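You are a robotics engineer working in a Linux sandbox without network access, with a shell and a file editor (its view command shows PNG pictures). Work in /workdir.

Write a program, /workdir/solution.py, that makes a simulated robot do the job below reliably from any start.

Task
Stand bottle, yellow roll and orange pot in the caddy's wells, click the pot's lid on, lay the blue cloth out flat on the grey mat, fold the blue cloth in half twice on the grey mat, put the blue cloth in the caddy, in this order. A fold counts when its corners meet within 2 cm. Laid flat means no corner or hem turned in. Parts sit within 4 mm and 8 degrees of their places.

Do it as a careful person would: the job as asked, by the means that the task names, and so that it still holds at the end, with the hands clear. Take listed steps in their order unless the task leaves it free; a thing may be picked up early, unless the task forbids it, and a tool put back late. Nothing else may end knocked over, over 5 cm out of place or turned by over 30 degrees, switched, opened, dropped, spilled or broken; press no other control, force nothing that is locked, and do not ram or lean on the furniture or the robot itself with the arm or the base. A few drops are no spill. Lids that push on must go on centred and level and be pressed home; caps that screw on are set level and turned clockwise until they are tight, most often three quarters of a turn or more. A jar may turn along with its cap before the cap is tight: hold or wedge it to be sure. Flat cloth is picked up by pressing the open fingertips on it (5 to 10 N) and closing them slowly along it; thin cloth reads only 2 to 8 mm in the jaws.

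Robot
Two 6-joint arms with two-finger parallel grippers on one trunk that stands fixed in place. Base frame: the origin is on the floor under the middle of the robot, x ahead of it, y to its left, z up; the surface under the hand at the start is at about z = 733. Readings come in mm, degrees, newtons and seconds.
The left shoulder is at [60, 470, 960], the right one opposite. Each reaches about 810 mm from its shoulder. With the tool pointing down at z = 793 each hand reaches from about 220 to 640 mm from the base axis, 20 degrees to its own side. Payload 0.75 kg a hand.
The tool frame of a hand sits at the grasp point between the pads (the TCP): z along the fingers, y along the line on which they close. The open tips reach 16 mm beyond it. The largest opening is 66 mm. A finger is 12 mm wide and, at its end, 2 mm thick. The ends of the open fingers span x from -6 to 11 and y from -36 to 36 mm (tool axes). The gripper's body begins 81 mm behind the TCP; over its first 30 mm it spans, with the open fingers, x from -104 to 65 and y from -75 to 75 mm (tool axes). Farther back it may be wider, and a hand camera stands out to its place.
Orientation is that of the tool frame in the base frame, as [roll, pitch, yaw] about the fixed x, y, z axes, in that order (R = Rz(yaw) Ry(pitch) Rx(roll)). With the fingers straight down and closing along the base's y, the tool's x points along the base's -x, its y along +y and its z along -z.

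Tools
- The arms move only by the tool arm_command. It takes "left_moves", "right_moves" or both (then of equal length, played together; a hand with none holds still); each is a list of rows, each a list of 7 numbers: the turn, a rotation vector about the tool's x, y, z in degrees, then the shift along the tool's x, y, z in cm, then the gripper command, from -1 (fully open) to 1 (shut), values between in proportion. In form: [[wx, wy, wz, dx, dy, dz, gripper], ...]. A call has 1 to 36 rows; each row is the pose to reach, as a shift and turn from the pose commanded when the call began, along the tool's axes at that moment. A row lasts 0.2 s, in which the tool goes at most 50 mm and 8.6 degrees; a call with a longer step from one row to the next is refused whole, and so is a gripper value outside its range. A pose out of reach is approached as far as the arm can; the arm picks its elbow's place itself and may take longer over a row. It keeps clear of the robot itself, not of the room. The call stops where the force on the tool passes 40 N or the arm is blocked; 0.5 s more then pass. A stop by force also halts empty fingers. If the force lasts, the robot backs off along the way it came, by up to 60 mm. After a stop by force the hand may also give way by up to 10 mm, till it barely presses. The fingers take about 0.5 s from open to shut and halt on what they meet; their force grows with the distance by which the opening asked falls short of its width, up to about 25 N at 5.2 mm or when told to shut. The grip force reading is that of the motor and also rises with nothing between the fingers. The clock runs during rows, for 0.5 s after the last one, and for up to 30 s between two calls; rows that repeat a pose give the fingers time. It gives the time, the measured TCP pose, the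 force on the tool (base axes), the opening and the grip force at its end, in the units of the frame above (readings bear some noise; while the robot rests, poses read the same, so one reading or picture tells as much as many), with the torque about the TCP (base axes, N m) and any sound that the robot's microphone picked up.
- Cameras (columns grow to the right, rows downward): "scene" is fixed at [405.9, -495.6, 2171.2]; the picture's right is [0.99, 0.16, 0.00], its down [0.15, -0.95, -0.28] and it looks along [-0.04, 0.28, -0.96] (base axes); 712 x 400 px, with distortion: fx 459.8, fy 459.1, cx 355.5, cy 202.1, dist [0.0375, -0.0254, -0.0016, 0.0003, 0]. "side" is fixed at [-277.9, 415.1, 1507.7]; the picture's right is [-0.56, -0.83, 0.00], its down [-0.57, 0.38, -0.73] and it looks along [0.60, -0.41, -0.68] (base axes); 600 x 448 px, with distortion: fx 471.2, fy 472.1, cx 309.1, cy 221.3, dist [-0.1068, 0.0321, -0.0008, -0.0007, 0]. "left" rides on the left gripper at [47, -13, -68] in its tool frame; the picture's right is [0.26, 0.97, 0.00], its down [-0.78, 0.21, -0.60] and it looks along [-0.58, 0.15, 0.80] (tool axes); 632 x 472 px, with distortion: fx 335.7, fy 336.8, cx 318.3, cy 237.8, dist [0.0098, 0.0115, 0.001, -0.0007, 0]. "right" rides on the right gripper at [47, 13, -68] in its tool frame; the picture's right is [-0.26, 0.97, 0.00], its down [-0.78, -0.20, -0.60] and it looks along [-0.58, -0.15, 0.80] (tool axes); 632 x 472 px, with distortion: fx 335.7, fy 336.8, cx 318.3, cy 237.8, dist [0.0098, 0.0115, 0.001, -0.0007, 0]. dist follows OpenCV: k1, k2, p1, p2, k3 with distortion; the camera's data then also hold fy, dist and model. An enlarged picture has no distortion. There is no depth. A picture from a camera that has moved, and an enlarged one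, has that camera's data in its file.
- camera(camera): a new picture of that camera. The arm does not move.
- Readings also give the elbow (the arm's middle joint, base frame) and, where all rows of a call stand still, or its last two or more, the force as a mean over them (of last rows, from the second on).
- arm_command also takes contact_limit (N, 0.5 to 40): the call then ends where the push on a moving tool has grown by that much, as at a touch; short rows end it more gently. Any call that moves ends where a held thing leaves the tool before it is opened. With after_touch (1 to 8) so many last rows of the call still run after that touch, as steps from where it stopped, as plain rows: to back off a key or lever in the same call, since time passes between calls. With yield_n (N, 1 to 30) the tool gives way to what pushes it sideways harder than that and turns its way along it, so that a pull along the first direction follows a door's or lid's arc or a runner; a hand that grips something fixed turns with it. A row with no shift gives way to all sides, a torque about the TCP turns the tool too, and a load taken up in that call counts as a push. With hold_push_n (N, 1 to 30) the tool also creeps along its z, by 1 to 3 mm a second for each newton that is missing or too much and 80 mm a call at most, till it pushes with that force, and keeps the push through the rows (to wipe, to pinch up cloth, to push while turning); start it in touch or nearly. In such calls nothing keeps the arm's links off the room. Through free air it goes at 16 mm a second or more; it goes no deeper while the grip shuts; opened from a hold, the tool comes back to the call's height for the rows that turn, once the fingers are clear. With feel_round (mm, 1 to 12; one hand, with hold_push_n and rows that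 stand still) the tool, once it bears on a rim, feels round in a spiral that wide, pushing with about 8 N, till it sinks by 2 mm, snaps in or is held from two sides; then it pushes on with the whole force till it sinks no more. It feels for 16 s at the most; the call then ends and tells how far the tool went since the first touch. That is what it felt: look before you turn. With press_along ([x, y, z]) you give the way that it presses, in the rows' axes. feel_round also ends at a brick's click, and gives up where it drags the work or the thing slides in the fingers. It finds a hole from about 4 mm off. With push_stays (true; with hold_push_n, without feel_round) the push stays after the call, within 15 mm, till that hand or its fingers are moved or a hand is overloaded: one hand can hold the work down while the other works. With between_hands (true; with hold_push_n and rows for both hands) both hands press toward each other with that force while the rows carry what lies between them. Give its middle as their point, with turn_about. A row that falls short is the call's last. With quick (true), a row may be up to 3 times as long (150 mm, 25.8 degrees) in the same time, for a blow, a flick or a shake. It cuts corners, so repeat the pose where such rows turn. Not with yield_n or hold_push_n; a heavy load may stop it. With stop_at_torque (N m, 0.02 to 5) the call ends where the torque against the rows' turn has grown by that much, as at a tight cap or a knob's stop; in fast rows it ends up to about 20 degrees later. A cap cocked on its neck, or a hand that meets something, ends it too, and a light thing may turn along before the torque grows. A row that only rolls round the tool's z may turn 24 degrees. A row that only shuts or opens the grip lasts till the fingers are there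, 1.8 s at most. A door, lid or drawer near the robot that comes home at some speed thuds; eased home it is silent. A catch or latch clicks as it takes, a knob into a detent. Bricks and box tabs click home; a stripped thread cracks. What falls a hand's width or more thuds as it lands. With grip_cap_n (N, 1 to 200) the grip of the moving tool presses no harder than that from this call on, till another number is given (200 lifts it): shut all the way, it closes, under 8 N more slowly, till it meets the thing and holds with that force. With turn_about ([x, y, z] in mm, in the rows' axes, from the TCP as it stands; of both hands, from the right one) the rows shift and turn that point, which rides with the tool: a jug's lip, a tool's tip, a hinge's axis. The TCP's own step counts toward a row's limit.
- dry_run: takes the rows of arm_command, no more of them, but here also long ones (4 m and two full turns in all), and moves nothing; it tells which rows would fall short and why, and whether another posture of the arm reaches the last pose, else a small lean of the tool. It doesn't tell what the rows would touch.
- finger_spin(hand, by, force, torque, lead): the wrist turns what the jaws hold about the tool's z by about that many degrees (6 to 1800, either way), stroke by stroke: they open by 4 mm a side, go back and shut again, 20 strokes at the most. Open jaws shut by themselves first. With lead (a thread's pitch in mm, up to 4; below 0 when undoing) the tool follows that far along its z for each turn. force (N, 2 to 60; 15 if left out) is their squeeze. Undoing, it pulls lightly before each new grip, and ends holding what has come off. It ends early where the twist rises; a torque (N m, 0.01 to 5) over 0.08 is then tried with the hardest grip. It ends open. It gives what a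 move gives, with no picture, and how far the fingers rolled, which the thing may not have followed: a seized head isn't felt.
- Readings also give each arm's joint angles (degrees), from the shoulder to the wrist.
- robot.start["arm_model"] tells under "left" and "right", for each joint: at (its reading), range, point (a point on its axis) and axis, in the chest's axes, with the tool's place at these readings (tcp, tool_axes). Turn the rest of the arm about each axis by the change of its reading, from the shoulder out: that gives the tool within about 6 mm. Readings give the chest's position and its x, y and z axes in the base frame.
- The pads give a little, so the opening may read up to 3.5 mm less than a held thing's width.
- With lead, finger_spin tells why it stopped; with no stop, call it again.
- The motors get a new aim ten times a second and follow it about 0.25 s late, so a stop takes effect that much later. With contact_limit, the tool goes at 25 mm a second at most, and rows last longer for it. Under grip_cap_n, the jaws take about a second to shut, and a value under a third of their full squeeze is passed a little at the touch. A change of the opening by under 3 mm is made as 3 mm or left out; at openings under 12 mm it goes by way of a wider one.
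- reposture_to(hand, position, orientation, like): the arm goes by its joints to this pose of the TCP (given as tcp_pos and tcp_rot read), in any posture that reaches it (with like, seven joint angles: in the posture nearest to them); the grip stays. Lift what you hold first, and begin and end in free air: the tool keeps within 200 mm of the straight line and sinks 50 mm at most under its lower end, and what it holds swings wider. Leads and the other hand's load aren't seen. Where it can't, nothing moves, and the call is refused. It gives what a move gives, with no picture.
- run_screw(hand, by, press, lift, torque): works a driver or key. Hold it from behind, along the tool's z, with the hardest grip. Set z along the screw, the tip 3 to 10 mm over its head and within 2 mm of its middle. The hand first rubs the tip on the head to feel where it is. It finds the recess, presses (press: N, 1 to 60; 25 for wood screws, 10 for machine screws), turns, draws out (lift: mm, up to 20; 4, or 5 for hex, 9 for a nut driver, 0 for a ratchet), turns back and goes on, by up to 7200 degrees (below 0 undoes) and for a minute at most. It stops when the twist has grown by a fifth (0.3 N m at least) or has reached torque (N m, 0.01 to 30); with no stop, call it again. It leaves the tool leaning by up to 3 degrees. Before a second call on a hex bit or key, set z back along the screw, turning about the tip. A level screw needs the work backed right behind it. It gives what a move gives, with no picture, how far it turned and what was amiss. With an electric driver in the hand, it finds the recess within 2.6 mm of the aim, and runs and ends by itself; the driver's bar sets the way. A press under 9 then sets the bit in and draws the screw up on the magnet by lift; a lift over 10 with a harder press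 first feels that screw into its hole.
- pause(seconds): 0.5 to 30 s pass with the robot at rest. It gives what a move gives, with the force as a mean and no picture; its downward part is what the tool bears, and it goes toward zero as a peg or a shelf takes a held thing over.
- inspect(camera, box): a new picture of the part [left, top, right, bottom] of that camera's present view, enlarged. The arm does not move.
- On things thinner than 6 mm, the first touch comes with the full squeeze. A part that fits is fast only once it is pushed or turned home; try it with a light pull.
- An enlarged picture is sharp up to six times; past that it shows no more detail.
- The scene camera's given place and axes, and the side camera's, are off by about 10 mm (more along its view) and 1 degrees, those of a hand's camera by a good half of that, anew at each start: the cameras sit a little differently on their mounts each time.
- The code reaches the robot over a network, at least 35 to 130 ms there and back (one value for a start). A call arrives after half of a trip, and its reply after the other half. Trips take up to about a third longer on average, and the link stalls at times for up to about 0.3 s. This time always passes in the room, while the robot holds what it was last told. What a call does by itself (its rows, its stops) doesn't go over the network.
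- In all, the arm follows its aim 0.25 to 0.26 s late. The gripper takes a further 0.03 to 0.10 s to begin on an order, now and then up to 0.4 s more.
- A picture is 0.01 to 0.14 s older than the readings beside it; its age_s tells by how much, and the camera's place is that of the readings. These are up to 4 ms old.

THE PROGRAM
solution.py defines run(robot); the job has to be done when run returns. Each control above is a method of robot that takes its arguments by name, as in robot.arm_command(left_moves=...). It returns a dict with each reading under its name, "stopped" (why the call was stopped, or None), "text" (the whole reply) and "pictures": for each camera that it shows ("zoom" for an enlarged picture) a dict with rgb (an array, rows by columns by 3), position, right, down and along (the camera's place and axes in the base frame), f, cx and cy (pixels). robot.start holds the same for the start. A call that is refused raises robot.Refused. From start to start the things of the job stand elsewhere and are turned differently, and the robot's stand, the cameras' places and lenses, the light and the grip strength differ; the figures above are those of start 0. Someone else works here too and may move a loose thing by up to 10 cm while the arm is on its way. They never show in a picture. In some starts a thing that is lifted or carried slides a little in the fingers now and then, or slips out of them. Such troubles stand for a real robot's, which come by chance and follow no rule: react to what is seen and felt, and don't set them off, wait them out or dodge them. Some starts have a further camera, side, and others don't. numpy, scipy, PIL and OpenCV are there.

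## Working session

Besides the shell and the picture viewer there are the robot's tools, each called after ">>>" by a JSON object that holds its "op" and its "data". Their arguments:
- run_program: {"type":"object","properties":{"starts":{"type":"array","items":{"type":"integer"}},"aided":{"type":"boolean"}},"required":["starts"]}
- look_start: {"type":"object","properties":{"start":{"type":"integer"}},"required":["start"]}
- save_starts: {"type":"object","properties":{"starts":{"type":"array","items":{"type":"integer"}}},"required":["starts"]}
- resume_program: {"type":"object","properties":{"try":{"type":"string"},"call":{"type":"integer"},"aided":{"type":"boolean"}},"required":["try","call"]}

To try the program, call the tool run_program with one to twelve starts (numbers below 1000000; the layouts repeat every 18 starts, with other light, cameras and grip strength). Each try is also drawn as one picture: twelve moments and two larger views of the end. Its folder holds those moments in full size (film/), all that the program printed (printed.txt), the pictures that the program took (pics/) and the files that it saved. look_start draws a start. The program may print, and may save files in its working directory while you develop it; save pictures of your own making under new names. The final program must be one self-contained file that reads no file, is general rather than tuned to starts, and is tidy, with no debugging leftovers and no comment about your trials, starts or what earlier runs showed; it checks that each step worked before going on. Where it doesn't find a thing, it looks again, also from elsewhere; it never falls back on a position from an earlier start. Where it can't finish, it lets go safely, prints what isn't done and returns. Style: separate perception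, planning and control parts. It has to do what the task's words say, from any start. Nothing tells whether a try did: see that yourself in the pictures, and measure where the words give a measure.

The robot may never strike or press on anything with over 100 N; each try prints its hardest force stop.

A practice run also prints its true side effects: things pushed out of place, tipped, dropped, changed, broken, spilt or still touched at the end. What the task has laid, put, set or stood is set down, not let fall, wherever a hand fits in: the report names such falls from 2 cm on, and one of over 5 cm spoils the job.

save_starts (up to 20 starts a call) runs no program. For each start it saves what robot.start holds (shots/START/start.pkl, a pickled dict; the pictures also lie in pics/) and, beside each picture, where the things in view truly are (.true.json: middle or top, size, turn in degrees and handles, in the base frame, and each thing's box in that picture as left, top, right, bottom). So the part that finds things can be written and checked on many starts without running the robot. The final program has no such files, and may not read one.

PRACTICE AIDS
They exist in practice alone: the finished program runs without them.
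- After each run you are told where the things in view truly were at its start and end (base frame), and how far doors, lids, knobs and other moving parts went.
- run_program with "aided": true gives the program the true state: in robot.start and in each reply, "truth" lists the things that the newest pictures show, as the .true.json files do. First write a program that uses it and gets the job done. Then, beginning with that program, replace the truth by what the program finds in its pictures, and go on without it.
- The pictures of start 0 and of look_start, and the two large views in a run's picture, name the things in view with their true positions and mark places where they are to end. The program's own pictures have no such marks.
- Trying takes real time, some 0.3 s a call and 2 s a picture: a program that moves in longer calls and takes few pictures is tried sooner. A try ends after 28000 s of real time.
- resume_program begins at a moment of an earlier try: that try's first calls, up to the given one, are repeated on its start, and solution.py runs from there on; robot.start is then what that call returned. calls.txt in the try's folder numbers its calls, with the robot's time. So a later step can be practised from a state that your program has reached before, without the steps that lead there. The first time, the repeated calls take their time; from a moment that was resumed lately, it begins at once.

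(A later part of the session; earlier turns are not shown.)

>>> {"op": "run_program", "data": {"starts": [0], "aided": true}}

```text
start 0: the program ran to its end; ended at 5 s after 11 calls; force stops 0; side effects: none; picture: runs/002_start0/film.png
truly, at the start (base frame, mm): caddy middle [440.0, -356.0, 745.0], turned -39.0 degrees; small cleaner bottle middle [367.0, 453.0, 782.0], turned 39.0 degrees; bag roll middle [440.0, 281.0, 772.0], turned -80.0 degrees; shard pot middle [304.0, 262.0, 760.0], turned 79.0 degrees; shard pot lid middle [317.0, 370.0, 743.0], turned 5.0 degrees; blue cloth middle [590.0, 281.0, 747.0], its own corners [[586.0, 360.0, 731.0], [590.0, 276.0, 731.0], [605.0, 131.0, 734.0], [511.0, 255.0, 731.0]], 25% lying open; grey mat top [425.0, 29.0, 733.0], turned -90.0 degrees; caddy top [418.0, -383.0, 734.0], turned -39.0 degrees
truly, at the end (base frame, mm): caddy middle [440.0, -356.0, 745.0], turned -39.0 degrees; small cleaner bottle middle [367.0, 453.0, 782.0], turned 39.0 degrees; bag roll middle [440.0, 281.0, 772.0], turned -80.0 degrees; shard pot middle [304.0, 262.0, 760.0], turned 79.0 degrees; shard pot lid middle [317.0, 370.0, 743.0], turned 5.0 degrees; blue cloth middle [590.0, 281.0, 747.0], its own corners [[586.0, 360.0, 731.0], [590.0, 276.0, 731.0], [605.0, 131.0, 734.0], [511.0, 255.0, 731.0]], 25% lying open; grey mat top [425.0, 29.0, 733.0], turned -90.0 degrees; caddy top [418.0, -383.0, 734.0], turned -39.0 degrees; blue tablet carton middle [218.0, -555.0, 738.0], turned 3.0 degrees
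nright_wrist_torque: [-0.01, 0.04, -0.05]\nright_gripper_width: 66.1\nright_grasp_force: 0.0\nright_joint angles: [29.8, -2.1, 0.0, 105.9, -0.1, 77.7, 29.4]\nright_elbow: [102.1, -446.0, 1262.0]\nchest position: [-0.2, -0.1, 960.3]\nchest axes: [[1.0, 0.0, 0.0], [0.0, 1.0, 0.0], [0.0, 0.0, 1.0]]', 'time': 4.5, 'left_tcp_pos': [414.3, 318.1, 1000.8], 'left_tcp_rot': [179.5, -1.0, 179.9], 'left_wrist_force': [0.1, -0.3, -0.2], 'left_mean force': [-0.29, 0.04, -0.31], 'left_wrist_torque': [-0.01, -0.01, 0.02], 'left_gripper_width': 66.1, 'left_grasp_force': 0.2, 'left_joint angles': [23.2, 6.7, 0.0, 93.0, -0.1, 81.5, 23.1], 'left_elbow': [145.8, 432.9, 1250.9], 'right_tcp_pos': [351.0, -304.0, 990.8], 'right_tcp_rot': [-179.2, -1.2, -179.6], 'right_wrist_force': [2.2, 1.1, 0.0], 'right_mean force': [2.13, 1.55, 0.41], 'right_wrist_torque': [-0.01, 0.04, -0.05], 'right_gripper_width': 66.1, 'right_grasp_force': 0.0, 'right_joint angles': [29.8, -2.1, 0.0, 105.9, -0.1, 77.7, 29.4], 'right_elbow': [102.1, -446.0, 1262.0], 'chest position': [-0.2, -0.1, 960.3], 'chest axes': [[1.0, 0.0, 0.0], [0.0, 1.0, 0.0], [0.0, 0.0, 1.0]], 'truth': [{'name': 'caddy', 'centre': [440.0, -356.0, 745.0], 'size': [196.0, 266.0, 30.0], 'yaw': -39.0, 'tilt': 0, 'foot_top_z': [730.0, 760.0]}, {'name': 'small cleaner bottle', 'centre': [367.0, 453.0, 782.0], 'size': [40.0, 40.0, 104.0], 'yaw': 39.0, 'tilt': 0, 'foot_top_z': [730.0, 834.0]}, {'name': 'bag roll', 'centre': [440.0, 281.0, 772.0], 'size': [28.0, 28.0, 85.0], 'yaw': -80.0, 'tilt': 0, 'foot_top_z': [730.0, 815.0]}, {'name': 'shard pot', 'centre': [304.0, 262.0, 760.0], 'size': [52.0, 52.0, 60.0], 'yaw': 79.0, 'tilt': 0, 'foot_top_z': [730.0, 790.0]}, {'name': 'shard pot lid', 'centre': [317.0, 370.0, 743.0], 'size': [54.0, 54.0, 27.0], 'yaw':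 5.0, 'tilt': 0, 'foot_top_z': [730.0, 757.0]}, {'name': 'blue cloth', 'centre': [590.0, 281.0, 747.0], 'corners': [[533.0, 365.0, 753.0], [605.0, 131.0, 734.0], [649.0, 150.0, 743.0], [575.0, 386.0, 748.0]], 'top_z': 788.0, 'own_corners': [[586.0, 360.0, 731.0], [590.0, 276.0, 731.0], [605.0, 131.0, 734.0], [511.0, 255.0, 731.0]], 'lies_open': 0.25}, {'name': 'grey mat', 'top': [425.0, 29.0, 733.0], 'size': [366.0, 366.0], 'yaw': -90.0}, {'name': 'caddy', 'top': [418.0, -383.0, 734.0], 'size': [190.0, 190.0], 'yaw': -39.0}, {'name': 'blue tablet carton', 'centre': [218.0, -555.0, 738.0], 'size': [72.0, 40.0, 17.0], 'yaw': 3.0, 'tilt': 0, 'foot_top_z': [730.0, 747.0]}], 'pictures': {}}
```

```bash
cd /workdir; ls -R . | grep -v shots | head -50
```

```text
.:
pics
runs
solution.py
start0

./pics:
scenes0.png
scenes1.png
scenes2.png

./runs:
002_start0

./runs/002_start0:
calls.txt
film
film.png
pics
printed.txt
solution.py

./runs/002_start0/film:
00_0s.png
01_0s.png
02_0s.png
03_0s.png
04_0s.png
05_0s.png
06_5s.png
07_5s.png
08_5s.png
09_5s.png
10_5s.png
11_5s.png

./runs/002_start0/pics:
000_left.json
000_left.png
000_right.json
000_right.png
000_scene.json
000_scene.png
000_side.json
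000_side.png
002_zoom.json
002_zoom.png
003_zoom.json
003_zoom.png
004_zoom.json
```

```bash
cd /workdir/runs/002_start0; cut -c1-900 printed.txt | grep -v -E "^(left|right|chest)"; cat calls.txt; ls pics
```

```text
/workdir/runs/002_start0 ['Refused', 'start']
[{'name': 'caddy', 'centre': [440.0, -356.0, 745.0], 'size': [196.0, 266.0, 30.0], 'yaw': -39.0, 'tilt': 0, 'foot_top_z': [730.0, 760.0]}, {'name': 'small cleaner bottle', 'centre': [367.0, 453.0, 782.0], 'size': [40.0, 40.0, 104.0], 'yaw': 39.0, 'tilt': 0, 'foot_top_z': [730.0, 834.0]}, {'name': 'bag roll', 'centre': [440.0, 281.0, 772.0], 'size': [28.0, 28.0, 85.0], 'yaw': -80.0, 'tilt': 0, 'foot_top_z': [730.0, 815.0]}, {'name': 'shard pot', 'centre': [304.0, 262.0, 760.0], 'size': [52.0, 52.0, 60.0], 'yaw': 79.0, 'tilt': 0, 'foot_top_z': [730.0, 790.0]}, {'name': 'shard pot lid', 'centre': [317.0, 370.0, 743.0], 'size': [54.0, 54.0, 27.0], 'yaw': 5.0, 'tilt': 0, 'foot_top_z': [730.0, 757.0]}, {'name': 'blue cloth', 'centre': [590.0, 281.0, 747.0], 'corners': [[533.0, 365.0, 753.0], [605.0, 131.0, 734.0], [649.0, 150.0, 743.0], [575.0, 386.0, 748.0]], 'top_z': 788.0, 'own_corners': [[
1.5674920082092285 time: 2.0
[{'name': 'caddy', 'centre': [440.0, -356.0, 745.0], 'size': [196.0, 266.0, 30.0], 'yaw': -39.0, 'tilt': 0, 'foot_top_z': [730.0, 760.0]}, {'name': 'small cleaner bottle', 'centre': [367.0, 453.0, 782.0], 'size': [40.0, 40.0, 104.0], 'yaw': 39.0, 'tilt': 0, 'foot_top_z': [730.0, 834.0]}, {'name': 'bag roll', 'centre': [440.0, 281.0, 772.0], 'size': [28.0, 28.0, 85.0], 'yaw': -80.0, 'tilt': 0, 'foot_top_z': [730.0, 815.0]}, {'name': 'shard pot', 'centre': [304.0, 262.0, 760.0], 'size': [52.0, 52.0, 60.0], 'yaw': 79.0, 'tilt': 0, 'foot_top_z': [730.0, 790.0]}, {'name': 'shard pot lid', 'centre': [317.0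, 370.0, 743.0], 'size': [54.0, 54.0, 27.0], 'yaw': 5.0, 'tilt': 0, 'foot_top_z': [730.0, 757.0]}, {'name': 'blue cloth', 'centre': [590.0, 281.0, 747.0], 'corners': [[533.0, 365.0, 753.0], [605.0, 131.0, 734.0], [649.0, 150.0, 743.0], [575.0, 386.0, 748.0]], 'top_z': 788.0, 'own_corners': [[
0.7161834239959717 3.32 times; it has an f, cx and cy of its own {'position': array([ 405.9, -495.6, 2171.2]), 'right': array([0.9879, 0.1553, 0.    ]), 'down': array([ 0.1488, -0.9471, -0.2844]), 'along': array([-0.0442,  0.2809, -0.9587]), 'f': 1525.3, 'cx': 307.9, 'cy': -109.3, 'age_s': 0.096, 'rgb': (398, 712, 3)}
0.45629072189331055 4.99 times; it has an f, cx and cy of its own {'position': array([ 405.9, -495.6, 2171.2]), 'right': array([0.9879, 0.1553, 0.    ]), 'down': array([ 0.1488, -0.9471, -0.2844]), 'along': array([-0.0442,  0.2809, -0.9587]), 'f': 2293.5, 'cx': -64.1, 'cy': 607.2, 'age_s': 0.106, 'rgb': (398, 712, 3)}
0.4553346633911133 4.71 times; it has an f, cx and cy of its own {'position': array([ 405.9, -495.6, 2171.2]), 'right': array([0.9879, 0.1553, 0.    ]), 'down': array([ 0.1488, -0.9471, -0.2844]), 'along': array([-0.0442,  0.2809, -0.9587]), 'f': 2167.8, 'cx': 240.6, 'cy': 784.2, 'age_s': 0.096, 'rgb': (398, 712, 3)}
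0.41188573837280273 7.39 times; it has an f, cx and cy of its own {'position': array([-277.9,  415.1, 1507.7]), 'right': array([-0.5611, -0.8277,  0.    ]), 'down': array([-0.5653,  0.3832, -0.7304]), 'along': array([ 0.6046, -0.4099, -0.683 ]), 'f': 3482.1, 'cx': -190.0, 'cy': 641.1, 'age_s': 0.1, 'rgb': (447, 600, 3)}
0.4699289798736572 6.20 times; it has an f, cx and cy of its own {'position': array([-277.9,  415.1, 1507.7]), 'right': array([-0.5611, -0.8277,  0.    ]), 'down': array([-0.5653,  0.3832, -0.7304]), 'along': array([ 0.6046, -0.4099, -0.683 ]), 'f': 2919.5, 'cx': 1080.3, 'cy': -302.5, 'age_s': 0.1, 'rgb': (447, 600, 3)}
0.4642906188964844 3.93 times; it has an f, cx and cy of its own {'position': array([-277.9,  415.1, 1507.7]), 'right': array([-0.5611, -0.8277,  0.    ]), 'down': array([-0.5653,  0.3832, -0.7304]), 'along': array([ 0.6046, -0.4099, -0.683 ]), 'f': 1853.3, 'cx': 1000.1, 'cy': -34.5, 'age_s': 0.099, 'rgb': (447, 600, 3)}
0.4312310218811035 5.28 times; it has an f, cx and cy of its own {'position': array([-277.9,  415.1, 1507.7]), 'right': array([-0.5611, -0.8277,  0.    ]), 'down': array([-0.5653,  0.3832, -0.7304]), 'along': array([ 0.6046, -0.4099, -0.683 ]), 'f': 2486.8, 'cx': 1098.3, 'cy': 229.8, 'age_s': 0.089, 'rgb': (447, 600, 3)}
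0.5917835235595703 taken
{'stopped': None, 'text': 'right hand would fall short: row 1 (row 1: the arm is stretched; short by 137.0 mm and 0.0 degrees; no clear posture reaches the last pose from here)', 'right hand would fall short': 'row 1 (row 1: the arm is stretched; short by 137.0 mm and 0.0 degrees; no clear posture reaches the last pose from here)', 'truth': [{'name': 'caddy', 'centre': [440.0, -356.0, 745.0], 'size': [196.0, 266.0, 30.0], 'yaw': -39.0, 'tilt': 0, 'foot_top_z': [730.0, 760.0]}, {'name': 'small cleaner bottle', 'centre': [367.0, 453.0, 782.0], 'size': [40.0, 40.0, 104.0], 'yaw': 39.0, 'tilt': 0, 'foot_top_z': [730.0, 834.0]}, {'name': 'bag roll', 'centre': [440.0, 281.0, 772.0], 'size': [28.0, 28.0, 85.0], 'yaw': -80.0, 'tilt': 0, 'foot_top_z': [730.0, 815.0]}, {'name': 'shard pot', 'centre': [304.0, 262.0, 760.0], 'size': [52.0, 52.0, 60.0], 'yaw': 79.0, 'tilt': 0, 'foot_top_z': [730.0, 7
{'stopped': None, 'text': 'time: 4.5\nleft_tcp_pos: [414.3, 318.1, 1000.8]\nleft_tcp_rot: [179.5, -1.0, 179.9]\nleft_wrist_force: [0.1, -0.3, -0.2]\nleft_mean force: [-0.29, 0.04, -0.31]\nleft_wrist_torque: [-0.01, -0.01, 0.02]\nleft_gripper_width: 66.1\nleft_grasp_force: 0.2\nleft_joint angles: [23.2, 6.7, 0.0, 93.0, -0.1, 81.5, 23.1]\nleft_elbow: [145.8, 432.9, 1250.9]\nright_tcp_pos: [351.0, -304.0, 990.8]\nright_tcp_rot: [-179.2, -1.2, -179.6]\nright_wrist_force: [2.2, 1.1, 0.0]\nright_mean force: [2.13, 1.55, 0.41]\nright_wrist_torque: [-0.01, 0.04, -0.05]\nright_gripper_width: 66.1\nright_grasp_force: 0.0\nright_joint angles: [29.8, -2.1, 0.0, 105.9, -0.1, 77.7, 29.4]\nright_elbow: [102.1, -446.0, 1262.0]\nchest position: [-0.2, -0.1, 960.3]\nchest axes: [[1.0, 0.0, 0.0], [0.0, 1.0, 0.0], [0.0, 0.0, 1.0]]', 'time': 4.5, 'left_tcp_pos': [414.3, 318.1, 1000.8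], 'left_tcp_rot': [179.5
1 2.0 s arm_command
2 2.1 s inspect
3 2.2 s inspect
4 2.3 s inspect
5 2.4 s inspect
6 2.5 s inspect
7 2.6 s inspect
8 2.7 s inspect
9 2.8 s camera
10 2.9 s dry_run
11 4.5 s pause
000_left.json
000_left.png
000_right.json
000_right.png
000_scene.json
000_scene.png
000_side.json
000_side.png
002_zoom.json
002_zoom.png
003_zoom.json
003_zoom.png
004_zoom.json
004_zoom.png
005_zoom.json
005_zoom.png
006_zoom.json
006_zoom.png
007_zoom.json
007_zoom.png
008_zoom.json
008_zoom.png
009_right.json
009_right.png
```

```bash
cd /workdir; cat > montage.py <<'EOF'
import sys,cv2,numpy as np
def montage(paths,out,cols=3,w=None,labels=True):
    ims=[cv2.imread(p) if isinstance(p,str) else p for p in paths]
    if w: ims=[cv2.resize(im,(w,int(im.shape[0]*w/im.shape[1])),interpolation=cv2.INTER_AREA) for im in ims]
    H=max(i.shape[0] for i in ims);W=max(i.shape[1] for i in ims)
    rows=(len(ims)+cols-1)//cols
    g=np.zeros((rows*H,cols*W,3),np.uint8)
    for k,im in enumerate(ims):
        r,c=divmod(k,cols); im=im.copy()
        if labels and isinstance(paths[k],str): cv2.putText(im,paths[k].split('/')[-1][:-4],(3,14),0,0.5,(0,0,255),1,cv2.LINE_AA)
        g[r*H:r*H+im.shape[0],c*W:c*W+im.shape[1]]=im
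    cv2.imwrite(out,g)
if __name__=='__main__':
    montage(sys.argv[4:],sys.argv[1],int(sys.argv[2]),int(sys.argv[3]) or None)
EOF
python3 montage.py pics/m.png 2 0 runs/002_start0/pics/00[2-9]*.png; grep -A22 "^1.567" runs/002_start0/printed.txt | cut -c1-700
```

```text
1.5674920082092285 time: 2.0
left_tcp_pos: [414.3, 318.1, 1000.7]
left_tcp_rot: [179.5, -1.0, 179.9]
left_wrist_force: [-0.8, -0.2, 0.0]
left_wrist_torque: [-0.03, -0.02, -0.01]
left_gripper_width: 66.1
left_grasp_force: 0.0
left_joint angles: [23.2, 6.7, 0.0, 93.1, 0.0, 81.5, 23.1]
left_elbow: [145.8, 432.9, 1250.9]
right_tcp_pos: [351.7, -303.0, 991.3]
right_tcp_rot: [-179.2, -1.1, -179.7]
right_wrist_force: [2.2, 1.3, 0.1]
right_wrist_torque: [0.01, 0.01, -0.04]
right_gripper_width: 66.1
right_grasp_force: 0.1
right_joint angles: [29.8, -2.0, 0.0, 105.6, -0.1, 77.7, 29.5]
right_elbow: [102.9, -446.0, 1261.9]
right joints allow a turn about the tool's z of: [140.0, -200.0]
chest position: [-0.2, -0.1, 960.3]
chest axes: [[1.0, 0.0, 0.0], [0.0, 1.0, 0.0], [0.0, 0.0, 1.0]] ['stopped', 'text', 'time', 'left_tcp_pos', 'left_tcp_rot', 'left_wrist_force', 'left_wrist_torque', 'left_gripper_width', 'left_grasp_force', 'left_joint angles', 'left_elbow', 'right_tcp_pos', 'right_tcp_rot', 'right_wrist_force', 'right_wrist_torque', 'right_gripper_width', 'right_grasp_force', 'right_joint angles', 'right_elbow', "right joints allow a turn about the tool's z of", 'chest position', 'chest axes', 'truth', 'pictures'] []
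[{'name': 'caddy', 'centre': [440.0, -356.0, 745.0], 'size': [196.0, 266.0, 30.0], 'yaw': -39.0, 'tilt': 0, 'foot_top_z': [730.0, 760.0]}, {'name': 'small cleaner bottle', 'centre': [367.0, 453.0, 782.0], 'size': [40.0, 40.0, 104.0], 'yaw': 39.0, 'tilt': 0, 'foot_top_z': [730.0, 834.0]}, {'name': 'bag roll', 'centre': [440.0, 281.0, 772.0], 'size': [28.0, 28.0, 85.0], 'yaw': -80.0, 'tilt': 0, 'foot_top_z': [730.0, 815.0]}, {'name': 'shard pot', 'centre': [304.0, 262.0, 760.0], 'size': [52.0, 52.0, 60.0], 'yaw': 79.0, 'tilt': 0, 'foot_top_z': [730.0, 790.0]}, {'name': 'shard pot lid', 'centre': [317.0, 370.0, 743.0], 'size': [54.0, 54.0, 27.0], 'yaw': 5.0, 'tilt': 0, 'foot_top_z': [730.0, 757
0.7161834239959717 3.32 times; it has an f, cx and cy of its own {'position': array([ 405.9, -495.6, 2171.2]), 'right': array([0.9879, 0.1553, 0.    ]), 'down': array([ 0.1488, -0.9471, -0.2844]), 'along': array([-0.0442,  0.2809, -0.9587]), 'f': 1525.3, 'cx': 307.9, 'cy': -109.3, 'age_s': 0.096, 'rgb': (398, 712, 3)}
0.45629072189331055 4.99 times; it has an f, cx and cy of its own {'position': array([ 405.9, -495.6, 2171.2]), 'right': array([0.9879, 0.1553, 0.    ]), 'down': array([ 0.1488, -0.9471, -0.2844]), 'along': array([-0.0442,  0.2809, -0.9587]), 'f': 2293.5, 'cx': -64.1, 'cy': 607.2, 'age_s': 0.106, 'rgb': (398, 712, 3)}
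```

View /workdir/pics/m.png

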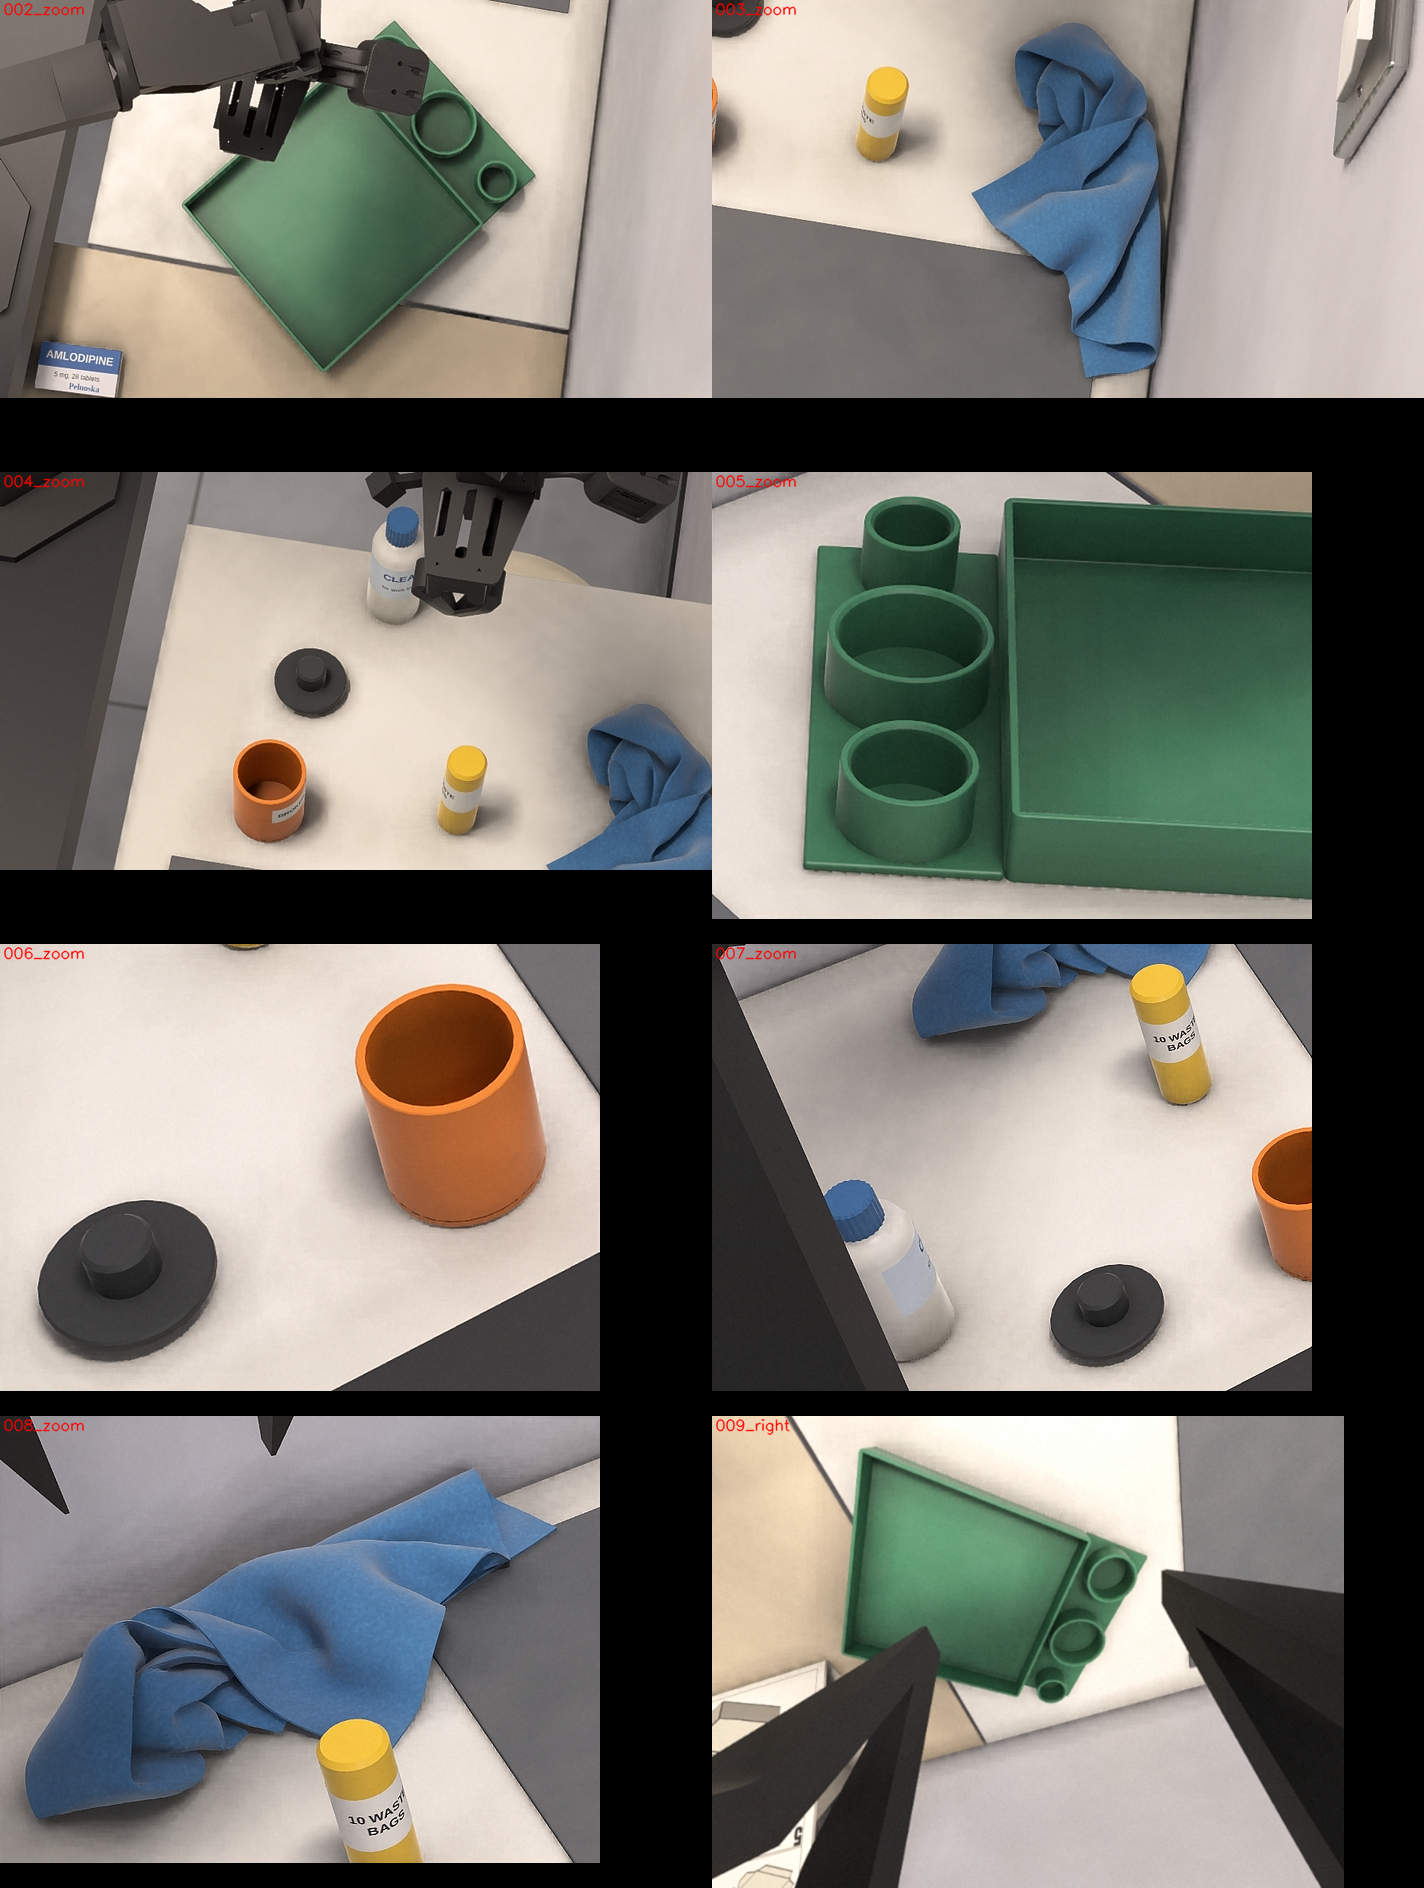

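```bash
mkdir -p /workdir/dev; cd /workdir; cat > dev/base.py <<'EOF'
import numpy as np, cv2, pickle, time
from scipy.spatial.transform import Rotation as Rot
DOWN=np.diag([-1.,1,-1])
def rz(d): return Rot.from_euler('z',d,degrees=True).as_matrix()
def ry(d): return Rot.from_euler('y',d,degrees=True).as_matrix()
def rx(d): return Rot.from_euler('x',d,degrees=True).as_matrix()
def frame(p,R):
    T=np.eye(4);T[:3,:3]=R;T[:3,3]=p;return T
def pose(p,yaw=0,tilt=0,lean=None):
    lean=yaw if lean is None else lean
    return frame(p,rz(lean)@ry(-tilt)@rz(yaw-lean)@DOWN)
def read(r,h): return frame(r[h+'_tcp_pos'],Rot.from_euler('xyz',r[h+'_tcp_rot'],degrees=True).as_matrix())
def interp(A,B,s):
    v=Rot.from_matrix(A[:3,:3].T@B[:3,:3]).as_rotvec()
    return frame(A[:3,3]*(1-s)+B[:3,3]*s,A[:3,:3]@Rot.from_rotvec(v*s).as_matrix())
def gap(A,B):
    return np.linalg.norm(A[:3,3]-B[:3,3]),np.degrees(Rot.from_matrix(A[:3,:3].T@B[:3,:3]).magnitude())
def row(A,B,g):
    D=np.linalg.inv(A)@B
    return [float(v) for v in list(Rot.from_matrix(D[:3,:3]).as_rotvec(degrees=True))+list(D[:3,3]/10)+[g]]
class Bot:
    def __init__(s,robot):
        s.robot=robot;s.r=robot.start;s.g={h:1-2*min(1,max(0,robot.start[h+'_gripper_width']/66)) if robot.start[h+'_gripper_width']>9 else 1 for h in('left','right')};s.log=[]
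    def T(s,h): return read(s.r,h)
    def cmd(s,**k):
        t=time.time();s.r=s.robot.arm_command(**k);s.dt=time.time()-t
        if s.r['stopped']: print('STOP',s.r['stopped'])
        return s.r
    def path(s,step=35,turn=7,hold=0,**k):
        hs=[h for h in('left','right') if h in k];way={h:k.pop(h) for h in hs}
        way={h:(w if isinstance(w,list) else [w]) for h,w in way.items()}
        seq={h:[] for h in hs};cur={h:s.T(h) for h in hs}
        for i in range(len(way[hs[0]])):
            n=max(int(np.ceil(max(gap(cur[h],way[h][i])[0]/step,gap(cur[h],way[h][i])[1]/turn,1))) for h in hs)
            for h in hs:
                seq[h]+=[interp(cur[h],way[h][i],(j+1)/n) for j in range(n)];cur[h]=way[h][i]
        for h in hs: seq[h]+=[seq[h][-1]]*hold
        ref={h:s.T(h) for h in hs}
        for i in range(0,len(seq[hs[0]]),36):
            s.cmd(**{h+'_moves':[row(ref[h],B,s.g[h]) for B in seq[h][i:i+36]] for h in hs},**k)
            if s.r['stopped']: break
            ref={h:seq[h][i:i+36][-1] for h in hs}
        return s.r
    def grip(s,h,g,n=1,**k):
        s.g[h]=g;return s.cmd(**{h+'_moves':[[0,0,0,0,0,0,g]]*n},**k)
    def pic(s,c):
        r=s.robot.camera(camera=c);s.truth=r.get('truth');return r['pictures'][c]
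    def zoom(s,c,pts,margin=8):
        p=s.robot.start['pictures'][c] if c in s.robot.start.get('pictures',{}) else s.cams[c]
        uv=project(p,np.array(pts,float));H,W=p['rgb'].shape[:2]
        box=[max(0,uv[:,0].min()-margin),max(0,uv[:,1].min()-margin),min(W,uv[:,0].max()+margin),min(H,uv[:,1].max()+margin)]
        r=s.robot.inspect(camera=c,box=[int(b) for b in box]);s.truth=r.get('truth');return r['pictures']['zoom']
def camT(p): return frame(p['position'],np.array([p['right'],p['down'],p['along']]).T)
def project(p,X,T=None):
    T=camT(p) if T is None else T
    c=(np.atleast_2d(X)-T[:3,3])@T[:3,:3];x,y=c[:,0]/c[:,2],c[:,1]/c[:,2]
    if 'dist' in p:
        k1,k2,p1,p2,k3=p['dist'];r2=x*x+y*y;g=1+k1*r2+k2*r2**2+k3*r2**3
        x,y=x*g+2*p1*x*y+p2*(r2+2*x*x),y*g+p1*(r2+2*y*y)+2*p2*x*y
    return np.stack([p['f']*x+p['cx'],p.get('fy',p['f'])*y+p['cy']],1)
EOF
cat > solution.py <<'EOF'
import sys; sys.path.insert(0,'/workdir/dev')
from base import *
def run(robot):
    b=Bot(robot);data=[]
    mat=[t for t in robot.start['truth'] if t['name']=='grey mat'][0]['top']
    rng=np.random.default_rng(1)
    for h,sg in(('right',-1),('left',1)):
        sh=np.array([60,470*sg,960.])
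        k=0
        while k<22:
            p=np.array([rng.uniform(260,520),mat[1]+sg*rng.uniform(-40,230),rng.uniform(880,1020)])
            az=np.degrees(np.arctan2(p[1]-sh[1],p[0]-sh[0]))
            T=pose(p,az+rng.uniform(-90,90),rng.uniform(-10,35),az+rng.uniform(-50,50))
            w=p-200*T[:3,2]
            if np.linalg.norm(w-sh)>585: continue
            al=T[:3,:3]@np.array([-.58,.15*sg,.8]);c=p+T[:3,:3]@np.array([47,-13*sg,-68]);hit=c+al*(733-c[2])/al[2]
            if np.abs(hit[:2]-mat[:2]).max()>170: continue
            k+=1
            b.path(**{h:T},hold=2)
            print(h,np.round(b.T(h)[:3,3]-p,1),np.round(gap(b.T(h),T)[1],1),b.r[h+'_joint angles'],b.r[h+'_wrist_force'],round(b.dt,1))
            data.append((h,T,{k:v for k,v in b.r.items()},b.pic(h)))
        b.path(**{h:pose([330,380*sg,1000])})
    z=b.zoom('scene',[[mat[0]+i*183,mat[1]+j*183,733] for i in(-1,1) for j in(-1,1)])
    pickle.dump((robot.start,data,z),open('data.pkl','wb'))
EOF
```

```text
(no output)
```

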